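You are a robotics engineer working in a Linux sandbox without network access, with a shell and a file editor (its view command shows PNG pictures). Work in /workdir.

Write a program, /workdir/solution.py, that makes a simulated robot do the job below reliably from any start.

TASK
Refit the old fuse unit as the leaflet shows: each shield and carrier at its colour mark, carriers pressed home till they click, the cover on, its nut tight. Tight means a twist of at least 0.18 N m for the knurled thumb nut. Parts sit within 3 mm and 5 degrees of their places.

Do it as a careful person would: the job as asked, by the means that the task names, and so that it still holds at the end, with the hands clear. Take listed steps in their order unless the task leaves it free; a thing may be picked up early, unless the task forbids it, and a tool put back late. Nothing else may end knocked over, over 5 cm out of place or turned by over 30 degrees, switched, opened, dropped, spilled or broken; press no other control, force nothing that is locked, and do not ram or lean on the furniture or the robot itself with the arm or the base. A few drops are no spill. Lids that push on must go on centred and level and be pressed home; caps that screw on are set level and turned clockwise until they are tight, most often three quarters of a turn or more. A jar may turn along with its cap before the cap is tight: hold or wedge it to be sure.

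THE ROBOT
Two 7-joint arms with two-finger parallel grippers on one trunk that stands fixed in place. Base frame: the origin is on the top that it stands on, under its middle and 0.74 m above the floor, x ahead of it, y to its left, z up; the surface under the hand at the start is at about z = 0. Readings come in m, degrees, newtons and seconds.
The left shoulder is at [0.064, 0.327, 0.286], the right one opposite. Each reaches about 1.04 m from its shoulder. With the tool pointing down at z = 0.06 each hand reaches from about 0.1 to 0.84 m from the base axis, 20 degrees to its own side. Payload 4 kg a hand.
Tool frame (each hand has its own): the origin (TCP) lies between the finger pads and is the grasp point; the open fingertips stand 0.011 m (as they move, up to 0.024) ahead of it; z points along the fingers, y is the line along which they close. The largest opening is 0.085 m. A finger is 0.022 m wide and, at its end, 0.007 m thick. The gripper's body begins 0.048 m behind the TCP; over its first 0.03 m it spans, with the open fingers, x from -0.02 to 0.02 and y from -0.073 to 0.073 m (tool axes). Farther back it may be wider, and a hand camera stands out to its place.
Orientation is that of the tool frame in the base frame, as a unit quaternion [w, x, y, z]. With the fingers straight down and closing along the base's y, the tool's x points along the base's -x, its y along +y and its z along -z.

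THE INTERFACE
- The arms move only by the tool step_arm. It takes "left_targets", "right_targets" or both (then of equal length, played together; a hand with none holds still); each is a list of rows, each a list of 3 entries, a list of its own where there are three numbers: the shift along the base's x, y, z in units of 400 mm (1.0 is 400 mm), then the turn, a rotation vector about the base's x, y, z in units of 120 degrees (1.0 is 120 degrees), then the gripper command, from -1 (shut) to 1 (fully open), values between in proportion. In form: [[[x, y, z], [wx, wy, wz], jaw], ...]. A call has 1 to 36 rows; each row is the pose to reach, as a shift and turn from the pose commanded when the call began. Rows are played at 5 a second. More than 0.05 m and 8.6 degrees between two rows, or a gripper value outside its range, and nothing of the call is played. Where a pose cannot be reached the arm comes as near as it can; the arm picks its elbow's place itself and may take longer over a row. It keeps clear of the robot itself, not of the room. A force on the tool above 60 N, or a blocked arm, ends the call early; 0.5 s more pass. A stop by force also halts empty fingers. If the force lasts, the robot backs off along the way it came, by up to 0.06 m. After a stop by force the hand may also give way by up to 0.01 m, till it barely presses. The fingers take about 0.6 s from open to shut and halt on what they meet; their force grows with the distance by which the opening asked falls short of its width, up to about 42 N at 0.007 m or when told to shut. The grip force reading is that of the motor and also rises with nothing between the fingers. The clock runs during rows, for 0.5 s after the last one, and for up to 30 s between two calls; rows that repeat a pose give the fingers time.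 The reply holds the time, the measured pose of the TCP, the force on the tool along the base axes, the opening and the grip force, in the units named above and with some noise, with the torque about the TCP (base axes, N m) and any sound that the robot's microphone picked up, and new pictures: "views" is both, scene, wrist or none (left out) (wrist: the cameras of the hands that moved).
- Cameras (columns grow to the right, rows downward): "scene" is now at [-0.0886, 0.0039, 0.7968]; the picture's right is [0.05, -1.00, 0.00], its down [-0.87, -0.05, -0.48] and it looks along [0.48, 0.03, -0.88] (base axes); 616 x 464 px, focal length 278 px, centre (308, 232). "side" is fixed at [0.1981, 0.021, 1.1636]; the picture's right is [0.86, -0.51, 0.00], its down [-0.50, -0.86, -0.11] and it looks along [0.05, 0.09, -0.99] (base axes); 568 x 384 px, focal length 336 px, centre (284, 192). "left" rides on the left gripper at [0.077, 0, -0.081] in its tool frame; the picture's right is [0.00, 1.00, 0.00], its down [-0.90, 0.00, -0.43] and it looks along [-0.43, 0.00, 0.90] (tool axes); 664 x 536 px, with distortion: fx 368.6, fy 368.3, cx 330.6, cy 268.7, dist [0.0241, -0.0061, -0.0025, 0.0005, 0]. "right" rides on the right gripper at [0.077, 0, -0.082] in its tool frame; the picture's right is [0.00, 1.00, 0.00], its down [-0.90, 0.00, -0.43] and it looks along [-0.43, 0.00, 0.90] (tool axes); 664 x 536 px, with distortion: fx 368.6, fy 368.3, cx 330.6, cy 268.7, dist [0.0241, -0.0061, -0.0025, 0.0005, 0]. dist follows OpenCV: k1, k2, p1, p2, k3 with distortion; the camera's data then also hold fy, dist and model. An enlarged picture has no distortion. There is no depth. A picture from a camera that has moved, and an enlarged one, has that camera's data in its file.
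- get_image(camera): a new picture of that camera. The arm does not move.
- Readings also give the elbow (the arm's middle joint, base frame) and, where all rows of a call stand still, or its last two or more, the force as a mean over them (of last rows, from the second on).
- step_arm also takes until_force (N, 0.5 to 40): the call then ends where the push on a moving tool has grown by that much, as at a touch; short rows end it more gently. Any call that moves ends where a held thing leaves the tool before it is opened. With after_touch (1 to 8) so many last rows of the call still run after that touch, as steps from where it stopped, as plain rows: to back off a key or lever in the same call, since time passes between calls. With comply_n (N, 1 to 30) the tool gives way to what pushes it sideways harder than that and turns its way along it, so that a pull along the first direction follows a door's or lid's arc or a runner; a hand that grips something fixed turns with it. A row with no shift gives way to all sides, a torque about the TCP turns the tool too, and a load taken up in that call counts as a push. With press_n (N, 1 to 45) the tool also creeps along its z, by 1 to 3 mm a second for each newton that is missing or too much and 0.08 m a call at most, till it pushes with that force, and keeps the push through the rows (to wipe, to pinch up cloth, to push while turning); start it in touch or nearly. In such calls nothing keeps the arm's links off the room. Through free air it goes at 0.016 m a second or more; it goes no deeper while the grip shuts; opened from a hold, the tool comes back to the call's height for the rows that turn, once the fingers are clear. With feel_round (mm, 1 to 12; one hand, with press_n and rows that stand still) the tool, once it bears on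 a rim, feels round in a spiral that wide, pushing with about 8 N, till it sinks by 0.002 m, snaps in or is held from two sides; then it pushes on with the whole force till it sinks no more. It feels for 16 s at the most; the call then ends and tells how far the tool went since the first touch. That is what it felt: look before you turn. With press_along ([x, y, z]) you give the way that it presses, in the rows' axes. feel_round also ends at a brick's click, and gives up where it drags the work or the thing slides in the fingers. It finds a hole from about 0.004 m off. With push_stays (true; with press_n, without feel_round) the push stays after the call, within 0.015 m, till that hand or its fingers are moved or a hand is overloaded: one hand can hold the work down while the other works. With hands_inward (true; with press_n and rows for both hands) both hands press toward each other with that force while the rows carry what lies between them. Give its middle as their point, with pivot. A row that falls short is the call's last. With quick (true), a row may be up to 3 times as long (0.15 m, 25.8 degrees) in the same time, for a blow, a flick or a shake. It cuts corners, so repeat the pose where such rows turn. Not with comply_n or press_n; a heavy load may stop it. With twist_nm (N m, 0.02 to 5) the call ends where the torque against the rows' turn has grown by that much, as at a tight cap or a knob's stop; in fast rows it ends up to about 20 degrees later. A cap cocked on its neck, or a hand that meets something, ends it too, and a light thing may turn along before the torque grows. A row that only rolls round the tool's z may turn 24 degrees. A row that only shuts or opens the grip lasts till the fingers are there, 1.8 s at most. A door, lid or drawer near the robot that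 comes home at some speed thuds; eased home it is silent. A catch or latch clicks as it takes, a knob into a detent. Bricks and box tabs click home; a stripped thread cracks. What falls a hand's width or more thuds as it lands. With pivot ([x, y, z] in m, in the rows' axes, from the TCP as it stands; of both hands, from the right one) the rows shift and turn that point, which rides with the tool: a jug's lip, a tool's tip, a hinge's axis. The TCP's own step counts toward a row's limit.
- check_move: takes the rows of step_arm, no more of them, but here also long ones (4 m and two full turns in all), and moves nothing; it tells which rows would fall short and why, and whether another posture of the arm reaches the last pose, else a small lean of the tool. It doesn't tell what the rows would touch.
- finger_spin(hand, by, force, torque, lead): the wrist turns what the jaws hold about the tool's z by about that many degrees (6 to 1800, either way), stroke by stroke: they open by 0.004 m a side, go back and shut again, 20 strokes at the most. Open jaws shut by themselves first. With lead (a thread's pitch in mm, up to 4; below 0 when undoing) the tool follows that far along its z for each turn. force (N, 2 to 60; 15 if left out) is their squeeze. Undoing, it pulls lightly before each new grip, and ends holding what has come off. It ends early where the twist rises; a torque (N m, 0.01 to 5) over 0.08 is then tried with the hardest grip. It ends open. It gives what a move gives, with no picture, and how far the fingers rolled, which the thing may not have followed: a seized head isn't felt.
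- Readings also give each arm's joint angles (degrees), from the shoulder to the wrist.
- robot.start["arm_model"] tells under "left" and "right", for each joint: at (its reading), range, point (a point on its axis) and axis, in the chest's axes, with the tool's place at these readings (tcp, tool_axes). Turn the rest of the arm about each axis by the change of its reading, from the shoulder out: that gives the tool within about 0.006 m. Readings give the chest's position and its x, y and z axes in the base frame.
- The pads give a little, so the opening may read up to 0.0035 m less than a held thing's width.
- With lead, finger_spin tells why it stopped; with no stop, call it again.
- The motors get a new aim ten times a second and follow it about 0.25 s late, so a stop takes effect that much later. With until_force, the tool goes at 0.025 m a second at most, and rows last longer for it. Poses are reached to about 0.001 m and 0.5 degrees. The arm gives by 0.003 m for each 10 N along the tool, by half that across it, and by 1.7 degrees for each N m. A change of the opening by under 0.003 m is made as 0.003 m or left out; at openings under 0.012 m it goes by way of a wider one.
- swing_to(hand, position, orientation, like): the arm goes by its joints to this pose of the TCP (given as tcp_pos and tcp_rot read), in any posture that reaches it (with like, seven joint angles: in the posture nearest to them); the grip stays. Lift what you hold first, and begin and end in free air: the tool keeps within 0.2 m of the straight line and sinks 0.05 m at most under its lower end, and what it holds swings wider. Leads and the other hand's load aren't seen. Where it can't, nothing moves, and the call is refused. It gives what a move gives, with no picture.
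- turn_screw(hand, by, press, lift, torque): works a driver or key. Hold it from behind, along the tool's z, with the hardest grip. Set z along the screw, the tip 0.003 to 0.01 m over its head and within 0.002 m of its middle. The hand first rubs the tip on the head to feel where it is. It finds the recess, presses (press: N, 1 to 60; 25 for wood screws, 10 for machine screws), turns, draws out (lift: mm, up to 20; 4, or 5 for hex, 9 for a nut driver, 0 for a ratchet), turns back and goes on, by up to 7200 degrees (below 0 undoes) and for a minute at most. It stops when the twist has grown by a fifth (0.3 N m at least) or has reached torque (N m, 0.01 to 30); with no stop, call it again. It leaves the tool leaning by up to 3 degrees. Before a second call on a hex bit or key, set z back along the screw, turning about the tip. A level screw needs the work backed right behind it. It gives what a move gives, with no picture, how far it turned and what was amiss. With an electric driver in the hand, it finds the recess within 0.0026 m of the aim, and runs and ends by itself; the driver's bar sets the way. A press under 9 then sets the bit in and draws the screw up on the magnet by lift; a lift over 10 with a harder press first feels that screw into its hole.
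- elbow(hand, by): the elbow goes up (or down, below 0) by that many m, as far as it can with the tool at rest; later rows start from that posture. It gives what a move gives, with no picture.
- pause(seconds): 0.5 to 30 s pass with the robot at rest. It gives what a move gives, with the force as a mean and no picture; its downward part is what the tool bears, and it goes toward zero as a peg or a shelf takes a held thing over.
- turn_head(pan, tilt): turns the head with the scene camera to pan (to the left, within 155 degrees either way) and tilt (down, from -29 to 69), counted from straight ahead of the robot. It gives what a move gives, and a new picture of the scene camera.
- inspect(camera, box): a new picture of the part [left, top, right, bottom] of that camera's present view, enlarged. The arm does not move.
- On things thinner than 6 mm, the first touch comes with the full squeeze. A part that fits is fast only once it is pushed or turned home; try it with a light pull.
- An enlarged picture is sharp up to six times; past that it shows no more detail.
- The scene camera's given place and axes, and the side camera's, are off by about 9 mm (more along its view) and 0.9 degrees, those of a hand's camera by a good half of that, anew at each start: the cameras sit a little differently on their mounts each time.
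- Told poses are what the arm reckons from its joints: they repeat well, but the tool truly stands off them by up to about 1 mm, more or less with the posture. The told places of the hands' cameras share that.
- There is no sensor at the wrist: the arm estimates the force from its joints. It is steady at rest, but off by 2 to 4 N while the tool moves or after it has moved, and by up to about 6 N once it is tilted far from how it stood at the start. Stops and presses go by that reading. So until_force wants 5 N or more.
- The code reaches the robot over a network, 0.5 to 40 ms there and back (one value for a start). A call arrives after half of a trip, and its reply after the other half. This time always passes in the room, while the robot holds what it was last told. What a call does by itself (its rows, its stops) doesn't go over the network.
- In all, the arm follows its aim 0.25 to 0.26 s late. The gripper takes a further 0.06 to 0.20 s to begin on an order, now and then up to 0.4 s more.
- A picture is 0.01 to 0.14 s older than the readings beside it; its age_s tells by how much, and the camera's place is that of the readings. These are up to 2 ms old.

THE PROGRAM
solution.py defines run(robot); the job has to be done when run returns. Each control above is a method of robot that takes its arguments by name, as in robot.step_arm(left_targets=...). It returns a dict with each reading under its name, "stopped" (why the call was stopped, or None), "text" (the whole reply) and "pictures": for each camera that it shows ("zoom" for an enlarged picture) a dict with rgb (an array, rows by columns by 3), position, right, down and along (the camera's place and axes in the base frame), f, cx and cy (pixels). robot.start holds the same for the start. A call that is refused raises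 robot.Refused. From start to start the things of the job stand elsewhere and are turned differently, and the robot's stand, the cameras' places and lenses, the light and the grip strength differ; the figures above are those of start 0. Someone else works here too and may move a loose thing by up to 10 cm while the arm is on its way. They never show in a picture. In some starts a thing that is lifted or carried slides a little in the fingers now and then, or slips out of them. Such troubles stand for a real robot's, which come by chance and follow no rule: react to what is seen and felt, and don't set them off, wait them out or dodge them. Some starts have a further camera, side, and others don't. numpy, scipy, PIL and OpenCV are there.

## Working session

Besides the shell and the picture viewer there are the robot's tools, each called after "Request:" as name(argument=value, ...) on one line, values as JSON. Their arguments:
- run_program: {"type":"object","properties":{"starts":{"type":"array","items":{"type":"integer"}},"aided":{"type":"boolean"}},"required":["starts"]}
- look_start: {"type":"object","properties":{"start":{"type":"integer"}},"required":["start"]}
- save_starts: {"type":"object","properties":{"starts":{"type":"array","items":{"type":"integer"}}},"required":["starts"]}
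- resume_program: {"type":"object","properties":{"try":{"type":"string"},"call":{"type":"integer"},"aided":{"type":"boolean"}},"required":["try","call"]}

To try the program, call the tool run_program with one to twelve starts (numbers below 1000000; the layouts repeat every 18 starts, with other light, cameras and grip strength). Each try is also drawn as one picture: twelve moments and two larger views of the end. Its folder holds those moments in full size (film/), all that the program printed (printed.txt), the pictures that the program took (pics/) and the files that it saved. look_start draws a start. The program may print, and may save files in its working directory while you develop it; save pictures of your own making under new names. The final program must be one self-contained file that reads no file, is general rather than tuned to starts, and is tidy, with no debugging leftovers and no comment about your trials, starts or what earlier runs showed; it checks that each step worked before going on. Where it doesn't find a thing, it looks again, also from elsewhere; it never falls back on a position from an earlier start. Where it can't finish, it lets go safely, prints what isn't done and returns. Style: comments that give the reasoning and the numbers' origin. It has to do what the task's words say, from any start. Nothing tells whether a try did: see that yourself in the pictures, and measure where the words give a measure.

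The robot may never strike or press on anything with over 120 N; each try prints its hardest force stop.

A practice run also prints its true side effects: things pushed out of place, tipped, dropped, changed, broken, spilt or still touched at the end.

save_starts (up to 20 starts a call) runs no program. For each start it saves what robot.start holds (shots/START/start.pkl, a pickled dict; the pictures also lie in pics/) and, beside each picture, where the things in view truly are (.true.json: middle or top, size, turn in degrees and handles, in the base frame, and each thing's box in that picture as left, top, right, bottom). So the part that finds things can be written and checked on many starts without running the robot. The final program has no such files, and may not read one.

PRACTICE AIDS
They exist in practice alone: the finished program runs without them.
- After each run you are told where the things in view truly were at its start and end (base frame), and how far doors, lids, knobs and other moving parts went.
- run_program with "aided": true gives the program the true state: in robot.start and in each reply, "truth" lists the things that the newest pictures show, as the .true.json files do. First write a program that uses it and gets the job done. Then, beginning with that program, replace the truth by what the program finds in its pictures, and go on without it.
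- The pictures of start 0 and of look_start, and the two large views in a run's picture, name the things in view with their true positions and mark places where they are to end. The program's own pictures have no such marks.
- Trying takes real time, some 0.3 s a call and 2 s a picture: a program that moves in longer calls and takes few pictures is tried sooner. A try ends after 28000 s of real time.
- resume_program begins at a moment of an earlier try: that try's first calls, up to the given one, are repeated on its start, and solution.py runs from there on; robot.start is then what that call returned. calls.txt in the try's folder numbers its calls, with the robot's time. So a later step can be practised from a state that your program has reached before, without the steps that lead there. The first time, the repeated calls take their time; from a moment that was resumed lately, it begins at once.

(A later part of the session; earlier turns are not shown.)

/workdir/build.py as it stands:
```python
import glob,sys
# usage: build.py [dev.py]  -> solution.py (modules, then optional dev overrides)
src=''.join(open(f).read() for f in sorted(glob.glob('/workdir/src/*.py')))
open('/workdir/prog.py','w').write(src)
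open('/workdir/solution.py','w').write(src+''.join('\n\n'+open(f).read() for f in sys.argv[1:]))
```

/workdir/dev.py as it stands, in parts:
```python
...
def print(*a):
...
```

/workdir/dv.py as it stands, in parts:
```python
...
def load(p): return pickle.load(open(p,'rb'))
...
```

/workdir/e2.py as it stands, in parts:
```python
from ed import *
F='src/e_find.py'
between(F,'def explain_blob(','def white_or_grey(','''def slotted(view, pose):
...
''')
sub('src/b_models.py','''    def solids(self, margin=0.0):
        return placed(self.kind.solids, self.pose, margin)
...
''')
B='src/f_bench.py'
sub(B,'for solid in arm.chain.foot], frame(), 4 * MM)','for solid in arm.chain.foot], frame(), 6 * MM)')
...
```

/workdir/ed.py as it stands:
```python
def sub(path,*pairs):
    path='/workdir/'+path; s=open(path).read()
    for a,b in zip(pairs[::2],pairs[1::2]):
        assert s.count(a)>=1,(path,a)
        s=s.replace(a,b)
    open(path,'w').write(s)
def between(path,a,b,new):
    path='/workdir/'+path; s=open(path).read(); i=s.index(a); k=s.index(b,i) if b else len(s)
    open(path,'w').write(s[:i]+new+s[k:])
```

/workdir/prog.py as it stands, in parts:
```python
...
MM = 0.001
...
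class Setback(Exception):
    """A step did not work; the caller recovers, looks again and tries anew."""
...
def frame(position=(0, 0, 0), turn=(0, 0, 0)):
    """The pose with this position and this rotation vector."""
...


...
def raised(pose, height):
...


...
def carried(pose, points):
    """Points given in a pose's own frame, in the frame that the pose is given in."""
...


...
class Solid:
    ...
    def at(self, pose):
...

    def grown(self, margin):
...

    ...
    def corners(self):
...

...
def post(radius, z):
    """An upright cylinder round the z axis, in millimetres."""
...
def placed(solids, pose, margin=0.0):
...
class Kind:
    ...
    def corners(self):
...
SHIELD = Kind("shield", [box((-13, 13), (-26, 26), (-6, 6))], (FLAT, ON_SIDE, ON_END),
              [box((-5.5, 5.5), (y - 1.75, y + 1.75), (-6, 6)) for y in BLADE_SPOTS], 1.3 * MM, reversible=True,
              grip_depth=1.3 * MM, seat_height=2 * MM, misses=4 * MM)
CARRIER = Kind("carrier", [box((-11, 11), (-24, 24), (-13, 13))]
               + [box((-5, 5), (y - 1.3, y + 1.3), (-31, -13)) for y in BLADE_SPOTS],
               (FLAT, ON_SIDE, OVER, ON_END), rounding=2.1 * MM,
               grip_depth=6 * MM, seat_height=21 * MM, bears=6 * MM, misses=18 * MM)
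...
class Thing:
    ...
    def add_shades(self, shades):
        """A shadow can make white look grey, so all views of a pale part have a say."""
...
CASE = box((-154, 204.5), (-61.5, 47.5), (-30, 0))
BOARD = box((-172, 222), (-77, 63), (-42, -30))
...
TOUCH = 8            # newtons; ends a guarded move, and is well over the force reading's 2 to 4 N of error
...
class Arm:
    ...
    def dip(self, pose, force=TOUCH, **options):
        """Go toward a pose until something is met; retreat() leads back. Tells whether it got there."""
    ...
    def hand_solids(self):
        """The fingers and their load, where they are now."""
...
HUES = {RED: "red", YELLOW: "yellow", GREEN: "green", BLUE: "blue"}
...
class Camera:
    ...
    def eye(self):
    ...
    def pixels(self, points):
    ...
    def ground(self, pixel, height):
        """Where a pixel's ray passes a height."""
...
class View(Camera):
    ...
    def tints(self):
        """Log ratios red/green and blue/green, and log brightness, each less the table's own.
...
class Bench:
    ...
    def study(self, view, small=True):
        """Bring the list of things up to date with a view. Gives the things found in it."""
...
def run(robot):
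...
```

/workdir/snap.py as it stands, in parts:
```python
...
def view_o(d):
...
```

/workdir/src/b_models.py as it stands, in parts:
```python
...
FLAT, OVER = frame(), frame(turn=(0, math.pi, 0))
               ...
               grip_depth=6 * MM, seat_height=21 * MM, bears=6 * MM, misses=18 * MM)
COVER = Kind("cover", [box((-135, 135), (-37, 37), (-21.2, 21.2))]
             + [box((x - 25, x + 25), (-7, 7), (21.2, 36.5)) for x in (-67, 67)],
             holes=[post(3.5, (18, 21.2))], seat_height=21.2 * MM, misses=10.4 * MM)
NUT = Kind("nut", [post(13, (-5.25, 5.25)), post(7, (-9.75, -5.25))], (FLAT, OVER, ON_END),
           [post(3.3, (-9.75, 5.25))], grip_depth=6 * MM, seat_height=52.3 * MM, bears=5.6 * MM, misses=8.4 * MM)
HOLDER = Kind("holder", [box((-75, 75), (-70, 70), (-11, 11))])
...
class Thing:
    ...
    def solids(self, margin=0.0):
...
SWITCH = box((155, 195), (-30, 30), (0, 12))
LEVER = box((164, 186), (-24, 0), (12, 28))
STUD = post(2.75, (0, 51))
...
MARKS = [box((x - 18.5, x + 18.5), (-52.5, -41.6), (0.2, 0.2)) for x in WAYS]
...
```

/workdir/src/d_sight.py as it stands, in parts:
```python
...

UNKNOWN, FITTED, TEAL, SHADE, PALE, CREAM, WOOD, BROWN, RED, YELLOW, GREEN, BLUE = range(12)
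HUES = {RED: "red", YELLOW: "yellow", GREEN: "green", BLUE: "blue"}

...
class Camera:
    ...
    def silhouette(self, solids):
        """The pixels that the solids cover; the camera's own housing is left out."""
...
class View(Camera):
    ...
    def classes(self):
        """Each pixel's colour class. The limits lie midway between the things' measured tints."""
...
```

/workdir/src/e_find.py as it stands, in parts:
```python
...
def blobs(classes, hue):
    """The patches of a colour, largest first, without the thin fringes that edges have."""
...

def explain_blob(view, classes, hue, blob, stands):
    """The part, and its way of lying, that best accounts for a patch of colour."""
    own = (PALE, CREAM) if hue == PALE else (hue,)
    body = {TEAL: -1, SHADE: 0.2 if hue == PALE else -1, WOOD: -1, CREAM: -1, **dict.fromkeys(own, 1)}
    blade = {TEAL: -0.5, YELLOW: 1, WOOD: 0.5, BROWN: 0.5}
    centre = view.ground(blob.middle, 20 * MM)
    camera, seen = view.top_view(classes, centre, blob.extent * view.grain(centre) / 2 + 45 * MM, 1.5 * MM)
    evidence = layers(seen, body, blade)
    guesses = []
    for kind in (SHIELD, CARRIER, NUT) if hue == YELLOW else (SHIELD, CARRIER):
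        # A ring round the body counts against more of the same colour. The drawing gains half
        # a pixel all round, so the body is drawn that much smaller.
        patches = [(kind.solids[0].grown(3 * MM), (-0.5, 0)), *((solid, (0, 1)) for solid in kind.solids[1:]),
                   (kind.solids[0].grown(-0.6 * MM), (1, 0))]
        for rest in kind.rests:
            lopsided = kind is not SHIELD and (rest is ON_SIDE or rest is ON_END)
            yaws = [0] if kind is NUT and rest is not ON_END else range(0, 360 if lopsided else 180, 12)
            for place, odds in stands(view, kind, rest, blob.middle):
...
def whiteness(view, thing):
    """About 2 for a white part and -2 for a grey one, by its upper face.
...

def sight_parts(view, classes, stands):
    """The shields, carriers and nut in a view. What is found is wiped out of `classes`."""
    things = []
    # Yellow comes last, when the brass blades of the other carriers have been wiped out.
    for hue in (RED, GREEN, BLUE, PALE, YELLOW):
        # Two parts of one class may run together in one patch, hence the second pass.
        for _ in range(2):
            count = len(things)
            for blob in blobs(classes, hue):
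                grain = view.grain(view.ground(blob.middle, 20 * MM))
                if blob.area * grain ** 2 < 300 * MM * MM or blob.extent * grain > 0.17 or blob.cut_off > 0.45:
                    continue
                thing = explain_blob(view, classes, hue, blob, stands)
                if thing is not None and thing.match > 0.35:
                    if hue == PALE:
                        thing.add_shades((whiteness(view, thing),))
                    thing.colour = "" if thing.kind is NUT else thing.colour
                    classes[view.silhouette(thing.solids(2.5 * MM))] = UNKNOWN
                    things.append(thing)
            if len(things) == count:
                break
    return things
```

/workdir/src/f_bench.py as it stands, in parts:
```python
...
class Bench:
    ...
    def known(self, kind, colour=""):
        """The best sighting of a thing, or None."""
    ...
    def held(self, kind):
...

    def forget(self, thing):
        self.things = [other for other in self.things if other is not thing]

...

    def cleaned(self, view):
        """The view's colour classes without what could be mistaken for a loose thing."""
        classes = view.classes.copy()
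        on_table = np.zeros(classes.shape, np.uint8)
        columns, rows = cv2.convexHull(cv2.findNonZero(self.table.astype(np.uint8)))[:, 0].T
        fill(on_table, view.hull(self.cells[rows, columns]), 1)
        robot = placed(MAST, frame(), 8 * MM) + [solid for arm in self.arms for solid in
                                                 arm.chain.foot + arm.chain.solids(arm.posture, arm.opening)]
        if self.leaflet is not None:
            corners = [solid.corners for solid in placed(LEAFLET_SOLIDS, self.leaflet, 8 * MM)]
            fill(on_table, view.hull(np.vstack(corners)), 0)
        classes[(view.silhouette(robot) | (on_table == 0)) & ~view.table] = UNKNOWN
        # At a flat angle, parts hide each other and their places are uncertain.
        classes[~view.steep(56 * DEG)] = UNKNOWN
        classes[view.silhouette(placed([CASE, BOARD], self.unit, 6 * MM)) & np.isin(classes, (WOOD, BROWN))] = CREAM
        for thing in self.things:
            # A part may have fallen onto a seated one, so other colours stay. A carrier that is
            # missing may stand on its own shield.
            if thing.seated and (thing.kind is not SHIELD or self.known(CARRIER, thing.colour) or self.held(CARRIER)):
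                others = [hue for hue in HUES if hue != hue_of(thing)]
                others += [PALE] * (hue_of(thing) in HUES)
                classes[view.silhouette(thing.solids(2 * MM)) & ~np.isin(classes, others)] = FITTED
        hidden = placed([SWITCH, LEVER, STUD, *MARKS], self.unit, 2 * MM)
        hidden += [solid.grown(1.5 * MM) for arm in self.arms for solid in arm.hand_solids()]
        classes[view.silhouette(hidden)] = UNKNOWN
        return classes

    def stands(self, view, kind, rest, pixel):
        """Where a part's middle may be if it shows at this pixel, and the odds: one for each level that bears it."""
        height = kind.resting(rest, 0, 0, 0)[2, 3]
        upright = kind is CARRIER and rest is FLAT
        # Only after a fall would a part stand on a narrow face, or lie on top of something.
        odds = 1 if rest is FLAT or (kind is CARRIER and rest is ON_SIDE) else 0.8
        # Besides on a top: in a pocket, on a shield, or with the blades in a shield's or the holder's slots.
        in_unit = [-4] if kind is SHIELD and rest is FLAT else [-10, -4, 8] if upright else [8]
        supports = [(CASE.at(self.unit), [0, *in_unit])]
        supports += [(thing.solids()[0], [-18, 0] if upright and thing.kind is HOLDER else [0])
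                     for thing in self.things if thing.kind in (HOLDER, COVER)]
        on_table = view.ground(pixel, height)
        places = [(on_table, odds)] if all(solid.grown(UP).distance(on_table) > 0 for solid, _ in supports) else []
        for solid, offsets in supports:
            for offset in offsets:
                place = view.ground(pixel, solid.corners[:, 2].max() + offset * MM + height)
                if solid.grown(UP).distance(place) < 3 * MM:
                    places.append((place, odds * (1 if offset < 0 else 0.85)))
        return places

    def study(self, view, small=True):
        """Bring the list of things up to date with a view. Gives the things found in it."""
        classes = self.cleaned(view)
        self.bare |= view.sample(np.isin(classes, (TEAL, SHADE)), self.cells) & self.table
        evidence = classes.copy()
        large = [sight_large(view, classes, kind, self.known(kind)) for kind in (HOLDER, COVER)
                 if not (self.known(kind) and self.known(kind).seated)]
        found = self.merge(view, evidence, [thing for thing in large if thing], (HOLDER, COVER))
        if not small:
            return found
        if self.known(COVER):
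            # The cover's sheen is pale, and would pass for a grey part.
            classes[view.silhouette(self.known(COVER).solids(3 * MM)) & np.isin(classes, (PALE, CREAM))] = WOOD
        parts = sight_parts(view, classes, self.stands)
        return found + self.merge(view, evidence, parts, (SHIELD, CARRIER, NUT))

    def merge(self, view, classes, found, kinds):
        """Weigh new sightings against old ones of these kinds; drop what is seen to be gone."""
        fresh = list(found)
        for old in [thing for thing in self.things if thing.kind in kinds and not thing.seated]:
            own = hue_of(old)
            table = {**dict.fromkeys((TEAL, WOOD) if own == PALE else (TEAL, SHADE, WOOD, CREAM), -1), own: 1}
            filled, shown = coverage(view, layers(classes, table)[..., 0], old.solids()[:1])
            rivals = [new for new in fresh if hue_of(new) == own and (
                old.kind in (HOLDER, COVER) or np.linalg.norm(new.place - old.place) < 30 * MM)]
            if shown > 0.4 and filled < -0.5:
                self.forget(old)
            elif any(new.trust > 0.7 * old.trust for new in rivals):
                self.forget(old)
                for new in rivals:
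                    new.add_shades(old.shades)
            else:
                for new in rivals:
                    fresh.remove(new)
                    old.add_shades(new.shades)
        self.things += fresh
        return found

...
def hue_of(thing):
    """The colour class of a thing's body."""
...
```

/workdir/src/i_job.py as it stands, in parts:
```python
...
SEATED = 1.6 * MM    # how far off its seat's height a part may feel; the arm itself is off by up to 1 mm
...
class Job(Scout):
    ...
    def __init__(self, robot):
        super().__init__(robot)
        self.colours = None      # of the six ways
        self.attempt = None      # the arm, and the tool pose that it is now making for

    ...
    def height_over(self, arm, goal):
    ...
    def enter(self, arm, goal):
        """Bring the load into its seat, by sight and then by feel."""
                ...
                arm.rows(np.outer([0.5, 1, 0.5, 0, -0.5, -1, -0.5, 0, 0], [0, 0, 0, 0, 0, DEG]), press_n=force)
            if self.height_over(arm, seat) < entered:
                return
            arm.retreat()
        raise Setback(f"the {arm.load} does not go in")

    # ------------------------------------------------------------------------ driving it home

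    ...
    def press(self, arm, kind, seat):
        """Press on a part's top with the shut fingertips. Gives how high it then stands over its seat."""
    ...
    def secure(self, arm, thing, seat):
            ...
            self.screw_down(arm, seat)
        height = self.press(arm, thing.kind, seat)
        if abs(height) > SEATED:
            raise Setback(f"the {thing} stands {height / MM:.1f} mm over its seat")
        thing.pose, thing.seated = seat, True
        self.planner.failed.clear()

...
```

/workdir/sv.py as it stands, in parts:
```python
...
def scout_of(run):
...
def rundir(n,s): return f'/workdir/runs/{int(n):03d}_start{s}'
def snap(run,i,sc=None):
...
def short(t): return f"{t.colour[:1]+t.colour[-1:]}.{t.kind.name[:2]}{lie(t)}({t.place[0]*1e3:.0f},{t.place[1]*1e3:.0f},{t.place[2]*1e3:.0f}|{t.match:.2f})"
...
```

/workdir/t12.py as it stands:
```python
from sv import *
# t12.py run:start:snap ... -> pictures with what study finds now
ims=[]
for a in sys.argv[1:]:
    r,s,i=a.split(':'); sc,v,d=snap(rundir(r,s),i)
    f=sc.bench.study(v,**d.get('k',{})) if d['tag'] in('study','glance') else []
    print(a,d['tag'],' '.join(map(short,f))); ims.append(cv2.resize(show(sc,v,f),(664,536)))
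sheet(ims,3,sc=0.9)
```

View /workdir/v/a.png

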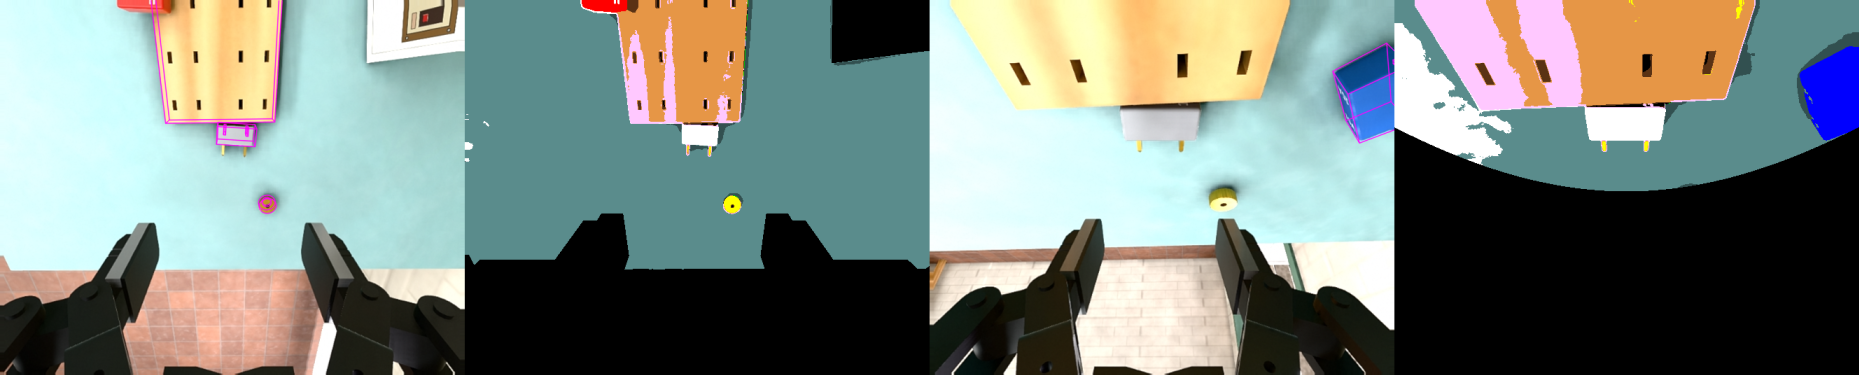

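```bash
cd /workdir && export OMP_NUM_THREADS=1 OPENBLAS_NUM_THREADS=1 && grep -n "def cls" -A6 dv.py | head -12; python3 - <<'E'
from ed import *
sub('src/d_sight.py','''UNKNOWN, FITTED, TEAL, SHADE, PALE, CREAM, WOOD, BROWN, RED, YELLOW, GREEN, BLUE = range(12)
''','''# Colour classes. FITTED (a part in its seat) and SUPPORT (holder or cover) are painted in afterwards.
UNKNOWN, FITTED, SUPPORT, TEAL, SHADE, PALE, CREAM, WOOD, BROWN, RED, YELLOW, GREEN, BLUE = range(13)
''')
sub('src/e_find.py','''    body = {TEAL: -1, SHADE: 0.2 if hue == PALE else -1, WOOD: -1, CREAM: -1, **dict.fromkeys(own, 1)}''',
'''    body = {**dict.fromkeys((TEAL, SUPPORT, WOOD, CREAM), -1), SHADE: 0.2 if hue == PALE else -1, **dict.fromkeys(own, 1)}''')
sub('src/f_bench.py','''        if self.known(COVER):
            # The cover's sheen is pale, and would pass for a grey part.
            classes[view.silhouette(self.known(COVER).solids(3 * MM)) & np.isin(classes, (PALE, CREAM))] = WOOD
''','''        # Wood and brown would pass for a carrier's brass blades, and the cover's pale sheen for a grey part.
        for kind, shades in ((HOLDER, (WOOD, BROWN)), (COVER, (WOOD, BROWN, PALE, CREAM))):
            if self.known(kind):
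                classes[view.silhouette(self.known(kind).solids(3 * MM)) & np.isin(classes, shades)] = SUPPORT
''','''        hidden = placed([SWITCH, LEVER, STUD, *MARKS], self.unit, 2 * MM)
''','''        # With the cover on, too little of the stud shows to mislead, and the nut may sit on it.
        covered = any(thing.seated and thing.kind is COVER for thing in self.things)
        hidden = placed([SWITCH, LEVER, *MARKS] + [STUD] * (not covered), self.unit, 2 * MM)
''','''        supports += [(thing.solids()[0], [-18, 0] if upright and thing.kind is HOLDER else [0])
                     for thing in self.things if thing.kind in (HOLDER, COVER)]
''','''        supports += [(thing.solids()[0], [-18, 0] if upright and thing.kind is HOLDER else [0])
                     for thing in self.things if thing.kind in (HOLDER, COVER)]
        if kind is NUT and rest is FLAT:
            supports.append((STUD.at(self.unit), [-2.5]))
''')
sub('src/b_models.py','''(-21.2, 21.2))]''','''(-21.5, 21.5))]''','(21.2, 36.5)','(21.5, 36.5)','(18, 21.2))], seat_height=21.2','(18, 21.5))], seat_height=21.5','seat_height=52.3','seat_height=52.8')
sub('src/i_job.py','''        self.attempt = None      # the arm''','''        self.felt = [-0.5 * MM]  # how high over their seats fitted parts have felt; the pads give by this much
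        self.attempt = None      # the arm''',
'''        height = self.press(arm, thing.kind, seat)
        if abs(height) > SEATED:
            raise Setback(f"the {thing} stands {height / MM:.1f} mm over its seat")
''','''        # What all parts have in common is an error in the unit's height, not in theirs.
        felt = self.press(arm, thing.kind, seat)
        height = felt - np.median(self.felt)
        if not -2 * SEATED < height < SEATED:
            raise Setback(f"the {thing} stands {height / MM:.1f} mm over its seat")
        self.felt.append(felt)
''','''            if self.height_over(arm, seat) < entered:
                return
''','''            if self.height_over(arm, seat) < entered:
                return
            # A nut that holds against a light pull is on the thread, and has only slid in the fingers.
            if kind is NUT and not arm.dip(raised(arm.pose, 12 * MM), 2 * TOUCH, stride=2 * MM):
                return
''')
E
python3 build.py; python3 t13.py 21:15:121 21:15:102 21:17:124 2>&1 | tail -32
```

```text
10:def cls(c): return PAL[c][:,:,::-1].copy()
11-def sheet(ims,cols,out='v/a.png',sc=1):
12-    H=max(i.shape[0] for i in ims); W=max(i.shape[1] for i in ims)
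13-    T=np.zeros((H*((len(ims)+cols-1)//cols),W*cols,3),np.uint8)
14-    for k,i in enumerate(ims): T[k//cols*H:k//cols*H+i.shape[0],k%cols*W:k%cols*W+i.shape[1]]=i
15-    if sc!=1: T=cv2.resize(T,None,fx=sc,fy=sc,interpolation=cv2.INTER_AREA if sc<1 else cv2.INTER_CUBIC)
16-    cv2.imwrite(out,T)
    fit .shF(214,-497,6|0.48) score [238]
    fit .caF(224,-506,53|0.52) score [240]
    fit .caF(324,-644,31|0.61) score [609]
    fit .caS(322,-649,11|0.95) score [607]
    fit .shF(323,-652,6|0.37) score [585]
    fit .caO(322,-650,13|0.55) score [580]
    fit .nuF(372,-758,10|1.00) score [328]
    fit .nuO(373,-760,5|0.65) score [335]
    fit .nuE(372,-754,13|0.48) score [300]
    fit .shE(369,-748,26|0.43) score [213]
21:15:121 .hoF(302,-557,10|0.80) gy.caS(322,-649,11|0.84) .nuF(372,-758,10|0.96)
    fit .caS(445,-644,11|0.95) score [821]
    fit .caF(435,-642,31|0.83) score [769]
    fit .shF(449,-644,6|0.50) score [668]
    fit .caO(444,-643,13|0.35) score [728]
    fit .caS(317,-649,11|0.81) score [654]
    fit .caF(315,-647,31|0.93) score [610]
    fit .shF(321,-652,6|0.61) score [606]
    fit .caO(317,-648,13|0.27) score [575]
    fit .nuF(372,-759,10|0.96) score [333]
    fit .nuO(373,-761,5|0.61) score [328]
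    fit .nuE(370,-755,13|0.47) score [306]
    fit .shE(366,-750,26|0.45) score [200]
21:15:102 .hoF(304,-558,11|0.99) be.caS(445,-644,11|0.78) gy.caF(315,-647,31|0.77) .nuF(372,-759,10|0.93)
Traceback (most recent call last):
  File "/workdir/t13.py", line 17, in <module>
    f=sc.bench.study(v); print(a,' '.join(map(short,f))); ims+=[show(sc,v,f),cls(c)]
                                                                             ~~~^^^
  File "/workdir/dv.py", line 10, in cls
    def cls(c): return PAL[c][:,:,::-1].copy()
                       ~~~^^^
IndexError: index 12 is out of bounds for axis 0 with size 12
```

```bash
cd /workdir && export OMP_NUM_THREADS=1 OPENBLAS_NUM_THREADS=1 && nproc && grep -n "^PAL" dv.py | cut -c1-200 && sed -i 's/^PAL=np.array(\[\(([^)]*),([^)]*),\)/PAL=np.array([\1(120,90,60),/' dv.py && grep -n "^PAL" dv.py | cut -c1-200; cat > pe.py <<'E'
# perception regression over study snapshots with truth: pe.py tag runs...
from sv import *
from multiprocessing import Pool
NAME={'shield':'fuse shield','carrier':'fuse carrier','nut':'knurled thumb nut'}
def one(run):
    sc=scout_of(run); out=[]
    for f in sorted(glob.glob(f'{run}/s*_study.pkl')):
        i=int(os.path.basename(f)[1:4]); _,v,d=snap(run,i,sc)
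        if not d['truth']: continue
        for t in sc.bench.study(v):
            if t.kind.name not in NAME: continue
            c=carried(t.pose,(t.kind.corners.min(0)+t.kind.corners.max(0))/2)
            e=min([np.linalg.norm(c-np.array(x['centre'])) for x in d['truth'] if x['name']==NAME[t.kind.name]],default=1)
            out.append((run[-11:].strip('/'),i,v.eye[2]>0.7,short(t),t.match,e*1e3))
    return out
if __name__=='__main__':
    runs=[r for n in sys.argv[2:] for r in sorted(glob.glob(f'/workdir/runs/{int(n):03d}_start*'))]
    R=sum(Pool(int(os.environ.get('J',4))).map(one,runs,1),[]); pickle.dump(R,open(f'pe_{sys.argv[1]}.pkl','wb'))
    for head,lim in ((False,5),(True,9)):
        A=[r for r in R if r[2]==head]; B=[r for r in A if r[5]>lim]
        print('head' if head else 'hand',len(A),'bad',len(B),'bad with match>0.5:',sum(r[4]>0.5 for r in B),'mean match of good',round(np.mean([r[4] for r in A if r[5]<=lim]),3))
        if os.environ.get('V'):
            for r in B:
                if r[4]>0.5: print('   ',r[0],r[1],r[3],round(r[5],1))
E
time V=1 python3 pe.py base 16 20 21
```

```text
1
8:PAL=np.array([(0,0,0),(90,0,90),(90,140,140),(50,80,80),(255,255,255),(255,200,255),(230,150,70),(90,50,20),(255,0,0),(255,255,0),(0,200,0),(0,0,255)],np.uint8)
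8:PAL=np.array([(0,0,0),(90,0,90),(120,90,60),(90,140,140),(50,80,80),(255,255,255),(255,200,255),(230,150,70),(90,50,20),(255,0,0),(255,255,0),(0,200,0),(0,0,255)],np.uint8)
hand 786 bad 18 bad with match>0.5: 3 mean match of good 0.85
    021_start15 75 rd.caF(230,-502,31|0.74) 5.1
    021_start15 102 gy.caF(315,-647,31|0.77) 16.0
    021_start15 116 rd.caF(229,-505,31|0.50) 5.0
head 504 bad 30 bad with match>0.5: 14 mean match of good 0.879
    016_start2 9 be.caF(188,105,31|0.65) 378.9
    016_start2 10 gn.caF(287,102,31|0.65) 399.6
    016_start2 11 be.caF(188,105,31|0.67) 379.1
    016_start2 12 gn.caF(287,102,31|0.61) 399.6
    016_start3 10 gn.caS(425,154,11|0.57) 326.5
    016_start3 12 gn.caE(414,151,24|0.56) 332.4
    020_start11 9 we.caF(72,-102,31|0.61) 461.5
    020_start11 11 we.caF(72,-102,31|0.58) 461.5
    020_start6 12 gy.caF(9,194,31|0.60) 371.4
    020_start9 11 gn.caF(110,-1,31|0.54) 13.0
    020_start9 12 gn.caF(110,-1,31|0.50) 13.0
    020_start9 13 gn.caF(110,-1,31|0.51) 13.0
    020_start9 14 gn.caF(110,-1,31|0.51) 13.0
    021_start12 12 rd.caS(384,128,11|0.52) 460.4
real	3m25.350s
user	6m26.416s
sys	0m3.087s
```

```bash
cd /workdir && export OMP_NUM_THREADS=1 OPENBLAS_NUM_THREADS=1 && python3 - <<'E'
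from ed import *
sub('src/e_find.py','''    blade = {TEAL: -0.5, YELLOW: 1, WOOD: 0.5, BROWN: 0.5}
''','''    # The blades are thin, yet they alone tell a lying carrier from an upright one, so brass weighs much.
    blade = {TEAL: -0.5, YELLOW: 1 if hue == YELLOW else 3, WOOD: 2, BROWN: 1}
''')
E
python3 build.py; time V=1 python3 pe.py b2 16 20 21; python3 t13.py 21:17:124 | tail -6
```

```text
hand 784 bad 15 bad with match>0.5: 2 mean match of good 0.85
    021_start15 75 rd.caF(230,-502,31|0.74) 5.1
    021_start15 116 rd.caF(229,-505,31|0.50) 5.0
head 504 bad 30 bad with match>0.5: 14 mean match of good 0.879
    016_start2 9 be.caF(188,105,31|0.65) 378.9
    016_start2 10 gn.caF(287,102,31|0.65) 399.6
    016_start2 11 be.caF(188,105,31|0.67) 379.1
    016_start2 12 gn.caF(287,102,31|0.61) 399.6
    016_start3 10 gn.caS(425,154,11|0.57) 326.5
    016_start3 12 gn.caE(414,151,24|0.56) 332.4
    020_start11 9 we.caF(72,-102,31|0.61) 461.5
    020_start11 11 we.caF(72,-102,31|0.58) 461.5
    020_start6 12 gy.caF(9,194,31|0.60) 371.4
    020_start9 11 gn.caF(110,-1,31|0.54) 13.0
    020_start9 12 gn.caF(110,-1,31|0.50) 13.0
    020_start9 13 gn.caF(110,-1,31|0.51) 13.0
    020_start9 14 gn.caF(110,-1,31|0.51) 13.0
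    021_start12 12 rd.caS(384,128,11|0.52) 460.4
21:17:124 .hoF(233,-250,9|0.30)
real	3m20.818s
user	6m20.469s
sys	0m2.770s
```

```bash
cd /workdir && export OMP_NUM_THREADS=1 OPENBLAS_NUM_THREADS=1; python3 t13.py 21:17:124; python3 - <<'E'
from sv import *
sc,v,d=snap(rundir(21,17),124); print([(short(t),t.seated) for t in sc.bench.things])
p=v.pixels(np.array([0.295,0.075,0.104])); print(p); x,y=np.rint(p).astype(int); print(v.image[y-12,x],v.tints[y-12,x],v.classes[y-12,x])
E
```

```text
21:17:124 .hoF(233,-250,9|0.30)
[('rd.shF(295,140,44|1.00)', True), ('gn.shF(294,50,44|0.97)', True), ('we.shF(295,182,44|0.95)', True), ('yw.shF(294,-34,44|0.97)', True), ('be.shF(295,98,44|0.97)', True), ('gy.shF(294,8,44|0.86)', True), ('we.caF(366,-29,63|0.39)', False), ('yw.caF(294,-34,63|0.87)', True), ('rd.caF(295,140,63|0.72)', True), ('gn.caF(294,50,63|0.80)', True), ('we.caF(295,182,63|0.85)', True), ('gy.caF(294,8,63|0.65)', True), ('.hoF(232,-246,9|0.83)', False), ('be.caF(295,98,63|0.79)', True), ('.coF(294,74,63|0.75)', True)]
[329.88 237.24]
[234. 197. 120.] [ 0.4  -0.48  0.2 ] 7
```

View /workdir/v/a.png

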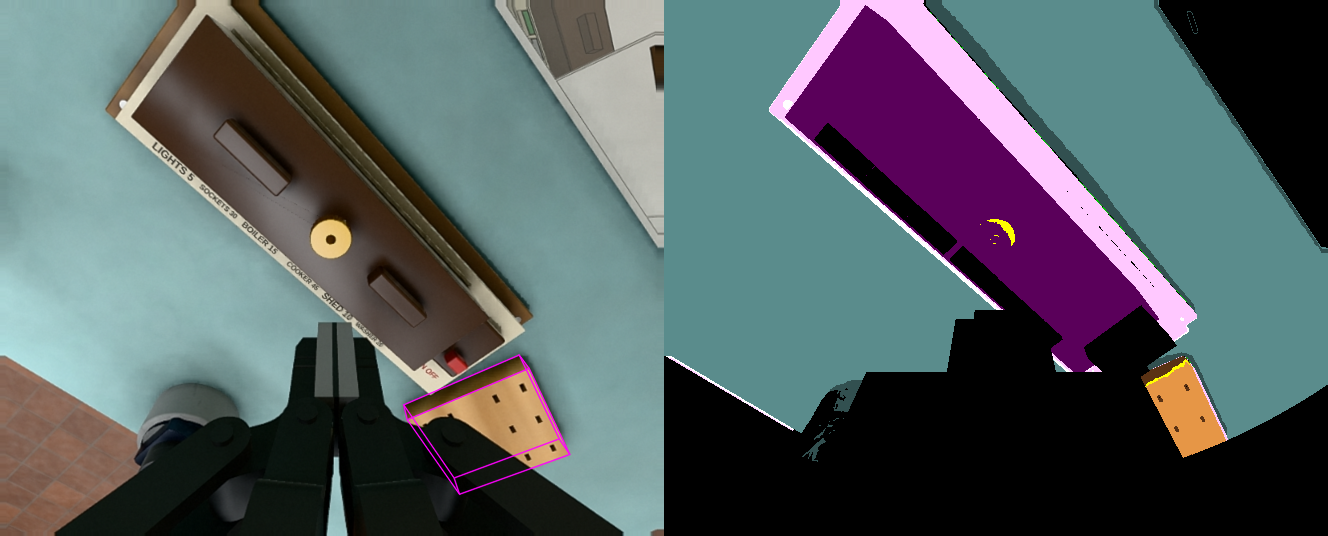

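```bash
cd /workdir && export OMP_NUM_THREADS=1 OPENBLAS_NUM_THREADS=1 && cat > t14.py <<'E'
from sv import *
for run in sorted(glob.glob('runs/016_*')+glob.glob('runs/02[01]_*')):
    sc=scout_of(run); N=[]; C=[]
    for f in sorted(glob.glob(f'{run}/s*_study.pkl')):
        d=load(f)
        if not d['truth']: continue
        v=None
        for x in d['truth']:
            if x['name']=='knurled thumb nut' and x['centre'][2]<0.01:
                v=v or view_o(d['view']); m=v.silhouette([post(10,(0,0)).at(frame((*x['centre'][:2],0.015)))])
                if m.sum()>80 and np.isin(v.classes[m],(WOOD,YELLOW,CREAM)).mean()>0.6: N.append([(v.classes[m]==k).mean() for k in (YELLOW,WOOD,CREAM)]+[np.median(v.tints[m][:,2])])
            if x['name']=='fuse cover':
                v=v or view_o(d['view']); c=[t for t in d['bench']['things'] if t[0]=='cover']
                if c:
                    m=v.silhouette([COVER.solids[0].at(c[0][2]).grown(-5*MM)])
                    if m.sum()>3000 and (v.classes[m]==BROWN).mean()>0.3: w=m&(v.classes==WOOD); C.append([w.sum()/m.sum(),np.percentile(v.tints[w][:,2],90) if w.sum()>50 else -2])
    N=np.array(N).reshape(-1,4); C=np.array(C).reshape(-1,2)
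    print(run[-7:],'nut yellow',N[:,0].round(1),'cream max',N[:,2].max(initial=0).round(2),'light min',N[:,3].min(initial=9).round(2),'| cover wood',C[:,0].max(initial=0).round(2),'light',C[:,1].max(initial=-2).round(2))
E
python3 t14.py
```

```text
_start0 nut yellow [0.8 0.8 0.9 0.  0.9 0.9] cream max 0.89 light min -0.49 | cover wood 0.0 light -2.0
_start1 nut yellow [0.9 0.9 0.9 0.9 0.9 0.9] cream max 0.0 light min -0.12 | cover wood 0.0 light -2.0
_start2 nut yellow [0.9 0.9 0.9 0.9 0.9 0.9 0.9] cream max 0.0 light min -0.47 | cover wood 0.01 light -2.0
_start3 nut yellow [0.9 0.9 0.9 0.9 1.  1.  0.9 0.6 0.9 0.9 0.9 0.9 0.9 0.9 0.9] cream max 0.0 light min -0.43 | cover wood 0.0 light -2.0
_start4 nut yellow [0.9 0.9 0.9 0.9 0.9] cream max 0.01 light min -0.47 | cover wood 0.0 light -2.0
_start5 nut yellow [0.9 0.9 0.9] cream max 0.0 light min -0.51 | cover wood 0.0 light -2.0
start10 nut yellow [0.9 0.9 0.9 1.  0.4 0.9 0.4 0.  0.9] cream max 0.0 light min -0.35 | cover wood 0.02 light -0.82
start11 nut yellow [0.  0.9 0.9 0.9 0.9 0.6 0.  0.  0.9] cream max 0.84 light min 0.03 | cover wood 0.01 light -0.73
_start6 nut yellow [0.1 1.  0.9 0.4 0.4 0.1 1. ] cream max 0.0 light min 0.13 | cover wood 0.0 light -0.8
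_start7 nut yellow [0.9 0.9 0.9 0.9 0.9 0.  0.  0.9 0.9 0.9] cream max 0.0 light min -0.41 | cover wood 0.0 light -0.81
_start8 nut yellow [0.9 0.9 0.9 0.9 0.9 0.9 0.9] cream max 0.0 light min -0.58 | cover wood 0.0 light -0.86
_start9 nut yellow [0.9 0.9 0.9 0.9 0.9 0.8 1.  0.9 0.9 0.9] cream max 0.0 light min -0.59 | cover wood 0.0 light -2.0
start12 nut yellow [0.9 0.9 0.9 0.7 0.9 0.9] cream max 0.0 light min -0.48 | cover wood 0.0 light -2.0
start13 nut yellow [0.9 0.9 0.9 0.9 1.  0.9 1.  0.  0.1 0.9 0.9 0.9] cream max 0.25 light min -0.18 | cover wood 0.0 light -2.0
start14 nut yellow [0.9 0.9 0.8 0.  0.  1.  0.7 0.9] cream max 0.92 light min -0.1 | cover wood 0.0 light -2.0
start15 nut yellow [0.  0.9 0.  0.9 0.  0.9 0.9 0.  0.9 0.  0.9 0.  0.  0.  0.  0.  0.6 0.  0.9] cream max 0.89 light min -0.49 | cover wood 0.01 light -0.67
start16 nut yellow [0.8 0.7 0.9 1.  0.7 0.9 0.9 0.8 0.9] cream max 0.11 light min -0.42 | cover wood 0.0 light -2.0
start17 nut yellow [0.9 0.9 0.9 0.9 0.9 0.  0.3 0.9] cream max 0.14 light min -0.47 | cover wood 0.02 light 0.24
```

```bash
cd /workdir && export OMP_NUM_THREADS=1 OPENBLAS_NUM_THREADS=1 && python3 - <<'E'
from ed import *
between('src/e_find.py','def sight_parts(','','''def sight_parts(view, classes, stands, hue, kinds):
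    """The parts of one colour class, and of these kinds, in a view. What is found is wiped out of `classes`."""
    things = []
    # Two parts of one class may run together in one patch, hence the second pass.
    for _ in range(2):
        for blob in blobs(classes, hue):
            grain = view.grain(view.ground(blob.middle, 20 * MM))
            if blob.area * grain ** 2 < 300 * MM * MM or blob.extent * grain > 0.17 or blob.cut_off > 0.45:
                continue
            thing = explain_blob(view, classes, hue, kinds, blob, stands)
            if thing is not None and thing.match > 0.35:
                if hue == PALE:
                    thing.add_shades((whiteness(view, thing),))
                thing.colour = "" if thing.kind is NUT else thing.colour
                classes[view.silhouette(thing.solids(2.5 * MM))] = UNKNOWN
                things.append(thing)
        if not things:
            break
    return things
''')
sub('src/e_find.py','def explain_blob(view, classes, hue, blob, stands):','def explain_blob(view, classes, hue, kinds, blob, stands):',
'    for kind in (SHIELD, CARRIER, NUT) if hue == YELLOW else (SHIELD, CARRIER):','    for kind in kinds:')
between('src/f_bench.py','        # Wood and brown would pass for','    def merge(','''        # Wood and brown would pass for a carrier's brass blades, and the cover's dull sheen for a grey part.
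        sheen = np.isin(classes, (BROWN, PALE, CREAM)) & ((classes != CREAM) | (view.tints[..., 2] < 0.1))
        for kind, own in ((HOLDER, np.isin(classes, (WOOD, BROWN))), (COVER, sheen)):
            if self.known(kind):
                classes[view.silhouette(self.known(kind).solids(3 * MM)) & own] = SUPPORT
        # Yellow comes last, when the brass blades of the other carriers have been wiped out.
        parts = [part for hue in (RED, GREEN, BLUE, PALE, YELLOW) for part in
                 sight_parts(view, classes, self.stands, hue, (SHIELD, CARRIER) + (NUT,) * (hue == YELLOW))]
        # Where the brass nut mirrors the light, its top looks like wood, or as pale as the unit's face.
        face = view.silhouette(placed([CASE, BOARD], self.unit, 6 * MM)) & (not self.covered())
        classes[(classes == WOOD) | ((classes == CREAM) & ~face)] = YELLOW
        parts += sight_parts(view, classes, self.stands, YELLOW, (NUT,))
        return found + self.merge(view, evidence, parts, (SHIELD, CARRIER, NUT))

''')
between('src/f_bench.py','        classes[view.silhouette(placed([CASE, BOARD], self.unit, 6 * MM)) & np.isin(classes, (WOOD, BROWN))] = CREAM','    def stands(','''        hidden = [solid.grown(1.5 * MM) for arm in self.arms for solid in arm.hand_solids()]
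        # With the cover on, only the nut is left to be found, and it may sit on the stud.
        if not self.covered():
            classes[view.silhouette(placed([CASE, BOARD], self.unit, 6 * MM)) & np.isin(classes, (WOOD, BROWN))] = CREAM
            hidden += placed([SWITCH, LEVER, STUD, *MARKS], self.unit, 2 * MM)
            for thing in self.things:
                # A part may have fallen onto a seated one, so other colours stay. A carrier that is
                # missing may stand on its own shield.
                if thing.seated and (thing.kind is not SHIELD or self.known(CARRIER, thing.colour) or self.held(CARRIER)):
                    others = [hue for hue in HUES if hue != hue_of(thing)] + [PALE] * (hue_of(thing) in HUES)
                    classes[view.silhouette(thing.solids(2 * MM)) & ~np.isin(classes, others)] = FITTED
        classes[view.silhouette(hidden)] = UNKNOWN
        return classes

''')
sub('src/f_bench.py','''    def forget(self, thing):''','''    def covered(self):
        return any(thing.seated and thing.kind is COVER for thing in self.things)

    def forget(self, thing):''')
E
python3 build.py; python3 t13.py 21:17:124 | tail -6; python3 t12.py 21:17:127 21:17:128 21:17:129 21:17:130 21:17:131 21:17:132 21:17:120; time V=1 python3 pe.py b3 16 20 21
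```

```text
    fit .nuO(334,-102,55|0.30) score [322]
    fit .nuF(299,-144,10|0.14) score [291]
    fit .nuF(335,-97,60|0.28) score [340]
    fit .nuF(334,-104,52|0.36) score [338]
    fit .nuE(338,-94,63|0.34) score [360]
21:17:124 .hoF(233,-250,9|0.30) .nuF(295,74,100|0.69)
21:17:127 glance .hoF(235,-248,9|0.98)
21:17:128 study we.caF(225,194,69|0.63) .nuE(284,240,13|0.37)
21:17:129 study we.caF(225,194,69|0.62)
21:17:130 study .hoF(233,-251,9|0.71) we.caF(227,10,63|0.47) we.caF(225,194,69|0.62) .nuF(295,75,100|0.57) .nuE(281,241,13|0.39)
21:17:131 study .hoF(233,-251,9|0.70) we.caF(227,196,63|0.66) we.caF(228,9,63|0.46) .nuF(295,75,100|0.61)
21:17:132 study .hoF(234,-248,9|0.88) .nuF(295,-130,52|0.37) .nuF(210,-28,60|0.43)
21:17:120 study .nuF(334,-474,10|0.92)
hand 825 bad 28 bad with match>0.5: 6 mean match of good 0.85
    020_start10 139 we.caF(239,-216,63|0.66) 58.8
    020_start11 121 we.caF(240,-301,63|0.50) 55.7
    021_start13 141 we.caF(238,-215,63|0.59) 59.3
    021_start15 75 rd.caF(230,-502,31|0.74) 5.1
    021_start15 116 rd.caF(229,-505,31|0.50) 5.0
    021_start15 203 .nuE(245,-341,55|0.64) 440.2
head 681 bad 189 bad with match>0.5: 98 mean match of good 0.868
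    016_start2 9 be.caF(188,105,31|0.65) 378.9
    016_start2 10 gn.caF(287,102,31|0.65) 399.6
    016_start2 11 be.caF(188,105,31|0.67) 379.1
    016_start2 12 gn.caF(287,102,31|0.61) 399.6
    016_start3 10 gn.caS(425,154,11|0.57) 326.5
    016_start3 12 gn.caE(414,151,24|0.56) 332.4
    020_start10 133 we.caF(229,5,63|0.55) 69.5
    020_start10 134 we.caF(229,5,63|0.54) 69.4
    020_start10 135 we.caF(226,5,69|0.53) 72.1
    020_start10 135 we.caF(229,-184,63|0.56) 66.0
    020_start10 136 we.caF(226,5,69|0.55) 72.1
    020_start10 136 we.caF(227,-181,69|0.59) 69.0
    020_start10 137 .nuF(213,-314,60|0.61) 232.4
    020_start10 138 .nuO(237,-237,55|0.50) 309.9
    020_start11 9 we.caF(72,-102,31|0.61) 461.5
    020_start11 11 we.caF(72,-102,31|0.58) 461.5
    020_start11 115 we.caF(226,-91,69|0.67) 74.2
    020_start11 116 we.caF(226,-91,69|0.71) 74.6
    020_start11 117 we.caF(228,-277,63|0.64) 68.7
    020_start11 117 we.caF(228,-90,63|0.66) 72.4
    020_start11 118 we.caF(228,-278,63|0.63) 68.1
    020_start11 118 we.caF(225,-90,69|0.73) 74.9
    020_start11 119 .nuF(214,-410,52|0.63) 231.4
    020_start11 120 .nuF(211,-406,60|0.59) 235.6
    020_start11 120 .nuF(254,-336,10|0.64) 312.1
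    020_start6 12 gy.caF(9,194,31|0.60) 371.4
    020_start6 148 we.caF(225,-90,69|0.59) 80.8
    020_start6 148 we.caF(228,99,63|0.62) 68.9
    020_start6 149 we.caF(225,98,69|0.68) 71.2
    020_start6 149 we.caF(225,-87,69|0.54) 79.4
    020_start9 11 gn.caF(110,-1,31|0.54) 13.0
    020_start9 12 gn.caF(110,-1,31|0.50) 13.0
    020_start9 13 gn.caF(110,-1,31|0.51) 13.0
    020_start9 14 gn.caF(110,-1,31|0.51) 13.0
    021_start12 12 rd.caS(384,128,11|0.52) 460.4
    021_start13 135 we.caF(228,5,63|0.54) 70.1
    021_start13 136 we.caF(228,5,63|0.51) 70.0
    021_start13 137 we.caF(226,-180,69|0.66) 69.7
    021_start13 137 we.caF(228,5,63|0.54) 70.1
    021_start13 138 we.caF(227,-180,69|0.68) 69.3
    021_start13 139 .nuF(213,-313,60|0.51) 312.9
    021_start13 139 .nuF(235,-220,52|0.56) 402.4
    021_start13 140 .nuF(230,-217,60|0.67) 406.2
    021_start15 199 we.caF(225,-274,69|0.55) 72.3
    021_start15 199 .nuF(231,-328,60|0.59) 456.5
    021_start15 200 we.caF(225,-274,69|0.53) 72.1
    021_start15 200 we.caF(225,-89,69|0.58) 75.5
    021_start15 201 we.caF(225,-274,69|0.60) 72.3
    021_start15 202 we.caF(225,-274,69|0.66) 72.1
    021_start17 128 we.caF(225,194,69|0.63) 70.5
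    021_start17 129 we.caF(225,194,69|0.62) 70.6
    021_start17 130 we.caF(225,194,69|0.62) 70.6
    021_start17 131 we.caF(227,196,63|0.66) 68.5
    021_start17 133 .nuF(234,-28,52|0.61) 129.6
    021_start17 143 we.caF(225,194,69|0.63) 70.5
    021_start17 144 we.caF(228,196,63|0.62) 68.0
    021_start17 145 we.caF(225,194,69|0.63) 70.5
    021_start17 146 we.caF(228,196,63|0.63) 68.2
    021_start17 148 .nuF(234,-28,52|0.59) 129.7
    021_start17 152 we.caF(225,194,69|0.61) 70.6
    021_start17 153 we.caF(228,196,63|0.61) 68.1
    021_start17 154 we.caF(228,196,63|0.61) 68.0
    021_start17 155 we.caF(225,194,69|0.64) 70.6
    021_start17 155 we.caF(228,8,63|0.51) 67.4
    021_start17 157 .nuF(234,-28,52|0.59) 129.7
    021_start17 167 we.caF(225,194,69|0.62) 70.5
    021_start17 168 we.caF(225,194,69|0.60) 70.6
    021_start17 169 we.caF(225,194,69|0.62) 70.6
    021_start17 170 we.caF(228,196,63|0.67) 68.5
    021_start17 170 we.caF(225,8,69|0.51) 70.3
    021_start17 172 .nuF(234,-28,52|0.57) 129.7
    021_start17 172 .nuF(214,-115,52|0.56) 212.8
    021_start17 176 we.caF(225,194,69|0.63) 70.6
    021_start17 177 we.caF(225,194,69|0.61) 70.6
    021_start17 178 we.caF(228,196,63|0.60) 68.1
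    021_start17 179 we.caF(225,194,69|0.64) 70.6
    021_start17 181 .nuF(234,-28,52|0.58) 129.6
    021_start17 191 we.caF(225,194,69|0.62) 70.5
    021_start17 192 we.caF(225,178,69|0.57) 70.3
    021_start17 193 we.caF(228,196,63|0.63) 68.1
    021_start17 194 we.caF(228,196,63|0.62) 68.2
    021_start17 194 we.caF(228,8,63|0.52) 67.4
    021_start17 196 .nuF(230,-28,60|0.58) 128.3
    021_start17 200 we.caF(225,194,69|0.62) 70.6
    021_start17 201 we.caF(225,194,69|0.60) 70.6
    021_start17 202 we.caF(225,194,69|0.61) 70.6
    021_start17 203 we.caF(228,196,63|0.68) 68.5
    021_start17 205 .nuF(234,-28,52|0.62) 129.7
    021_start17 215 we.caF(225,194,69|0.63) 70.5
    021_start17 216 we.caF(225,178,69|0.59) 70.5
    021_start17 217 we.caF(225,194,69|0.64) 70.6
    021_start17 218 we.caF(225,194,69|0.64) 70.7
    021_start17 220 .nuF(234,-28,52|0.70) 129.4
    021_start17 224 we.caF(225,194,69|0.62) 70.6
    021_start17 225 we.caF(228,196,63|0.61) 68.1
    021_start17 226 we.caF(225,194,69|0.64) 70.6
    021_start17 227 we.caF(225,194,69|0.63) 70.6
    021_start17 229 .nuF(234,-28,52|0.63) 129.5
real	5m9.029s
user	8m48.180s
sys	0m2.931s
```

```bash
cd /workdir && export OMP_NUM_THREADS=1 OPENBLAS_NUM_THREADS=1 && python3 - <<'E'
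from ed import *
between('src/f_bench.py','        hidden = [solid.grown(1.5 * MM) for arm in self.arms for solid in arm.hand_solids()]\n        # With the cover on','    def stands(','''        hidden = [solid.grown(1.5 * MM) for arm in self.arms for solid in arm.hand_solids()]
        hidden += placed([SWITCH, LEVER, *MARKS], self.unit, 2 * MM)
        classes[self.unit_outline(view) & np.isin(classes, (WOOD, BROWN))] = CREAM
        # With the cover on, the seated parts don't show, and the nut may sit on the stud.
        if not self.covered():
            hidden += placed([STUD], self.unit, 2 * MM)
            for thing in self.things:
                # A part may have fallen onto a seated one, so other colours stay. A carrier that is
                # missing may stand on its own shield.
                if thing.seated and (thing.kind is not SHIELD or self.known(CARRIER, thing.colour) or self.held(CARRIER)):
                    others = [hue for hue in HUES if hue != hue_of(thing)] + [PALE] * (hue_of(thing) in HUES)
                    classes[view.silhouette(thing.solids(2 * MM)) & ~np.isin(classes, others)] = FITTED
        classes[view.silhouette(hidden)] = UNKNOWN
        return classes

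''')
sub('src/f_bench.py','''    def cleaned(self, view):''','''    def unit_outline(self, view):
        """The pixels that show the unit itself, rather than the cover on it."""
        cover = self.known(COVER).solids(-3 * MM) if self.covered() else []
        return view.silhouette(placed([CASE, BOARD], self.unit, 6 * MM)) & ~view.silhouette(cover)

    def cleaned(self, view):''','''        face = view.silhouette(placed([CASE, BOARD], self.unit, 6 * MM)) & (not self.covered())
        classes[(classes == WOOD) | ((classes == CREAM) & ~face)] = YELLOW
''','''        classes[np.isin(classes, (WOOD, CREAM)) & ~self.unit_outline(view)] = YELLOW
''')
E
python3 build.py; python3 t12.py 21:17:124 21:17:128 21:17:130 21:17:131 21:17:132 21:17:120; time V=1 python3 pe.py b3 16 20 21 | awk 'NR<40'
```

```text
21:17:124 study .hoF(233,-250,9|0.30) .nuF(295,74,100|0.69)
21:17:128 study 
21:17:130 study .hoF(233,-251,9|0.71) .nuF(295,75,100|0.57)
21:17:131 study .hoF(233,-251,9|0.70) .nuF(295,75,100|0.61)
21:17:132 study .hoF(234,-248,9|0.88)
21:17:120 study .nuF(334,-474,10|0.92)
hand 810 bad 18 bad with match>0.5: 2 mean match of good 0.851
    021_start15 75 rd.caF(230,-502,31|0.74) 5.1
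    021_start15 116 rd.caF(229,-505,31|0.50) 5.0
head 523 bad 31 bad with match>0.5: 14 mean match of good 0.868
    016_start2 9 be.caF(188,105,31|0.65) 378.9
    016_start2 10 gn.caF(287,102,31|0.65) 399.6
    016_start2 11 be.caF(188,105,31|0.67) 379.1
    016_start2 12 gn.caF(287,102,31|0.61) 399.6
    016_start3 10 gn.caS(425,154,11|0.57) 326.5
    016_start3 12 gn.caE(414,151,24|0.56) 332.4
    020_start11 9 we.caF(72,-102,31|0.61) 461.5
    020_start11 11 we.caF(72,-102,31|0.58) 461.5
    020_start6 12 gy.caF(9,194,31|0.60) 371.4
    020_start9 11 gn.caF(110,-1,31|0.54) 13.0
    020_start9 12 gn.caF(110,-1,31|0.50) 13.0
    020_start9 13 gn.caF(110,-1,31|0.51) 13.0
    020_start9 14 gn.caF(110,-1,31|0.51) 13.0
    021_start12 12 rd.caS(384,128,11|0.52) 460.4
real	3m33.773s
user	6m56.008s
sys	0m2.147s
```

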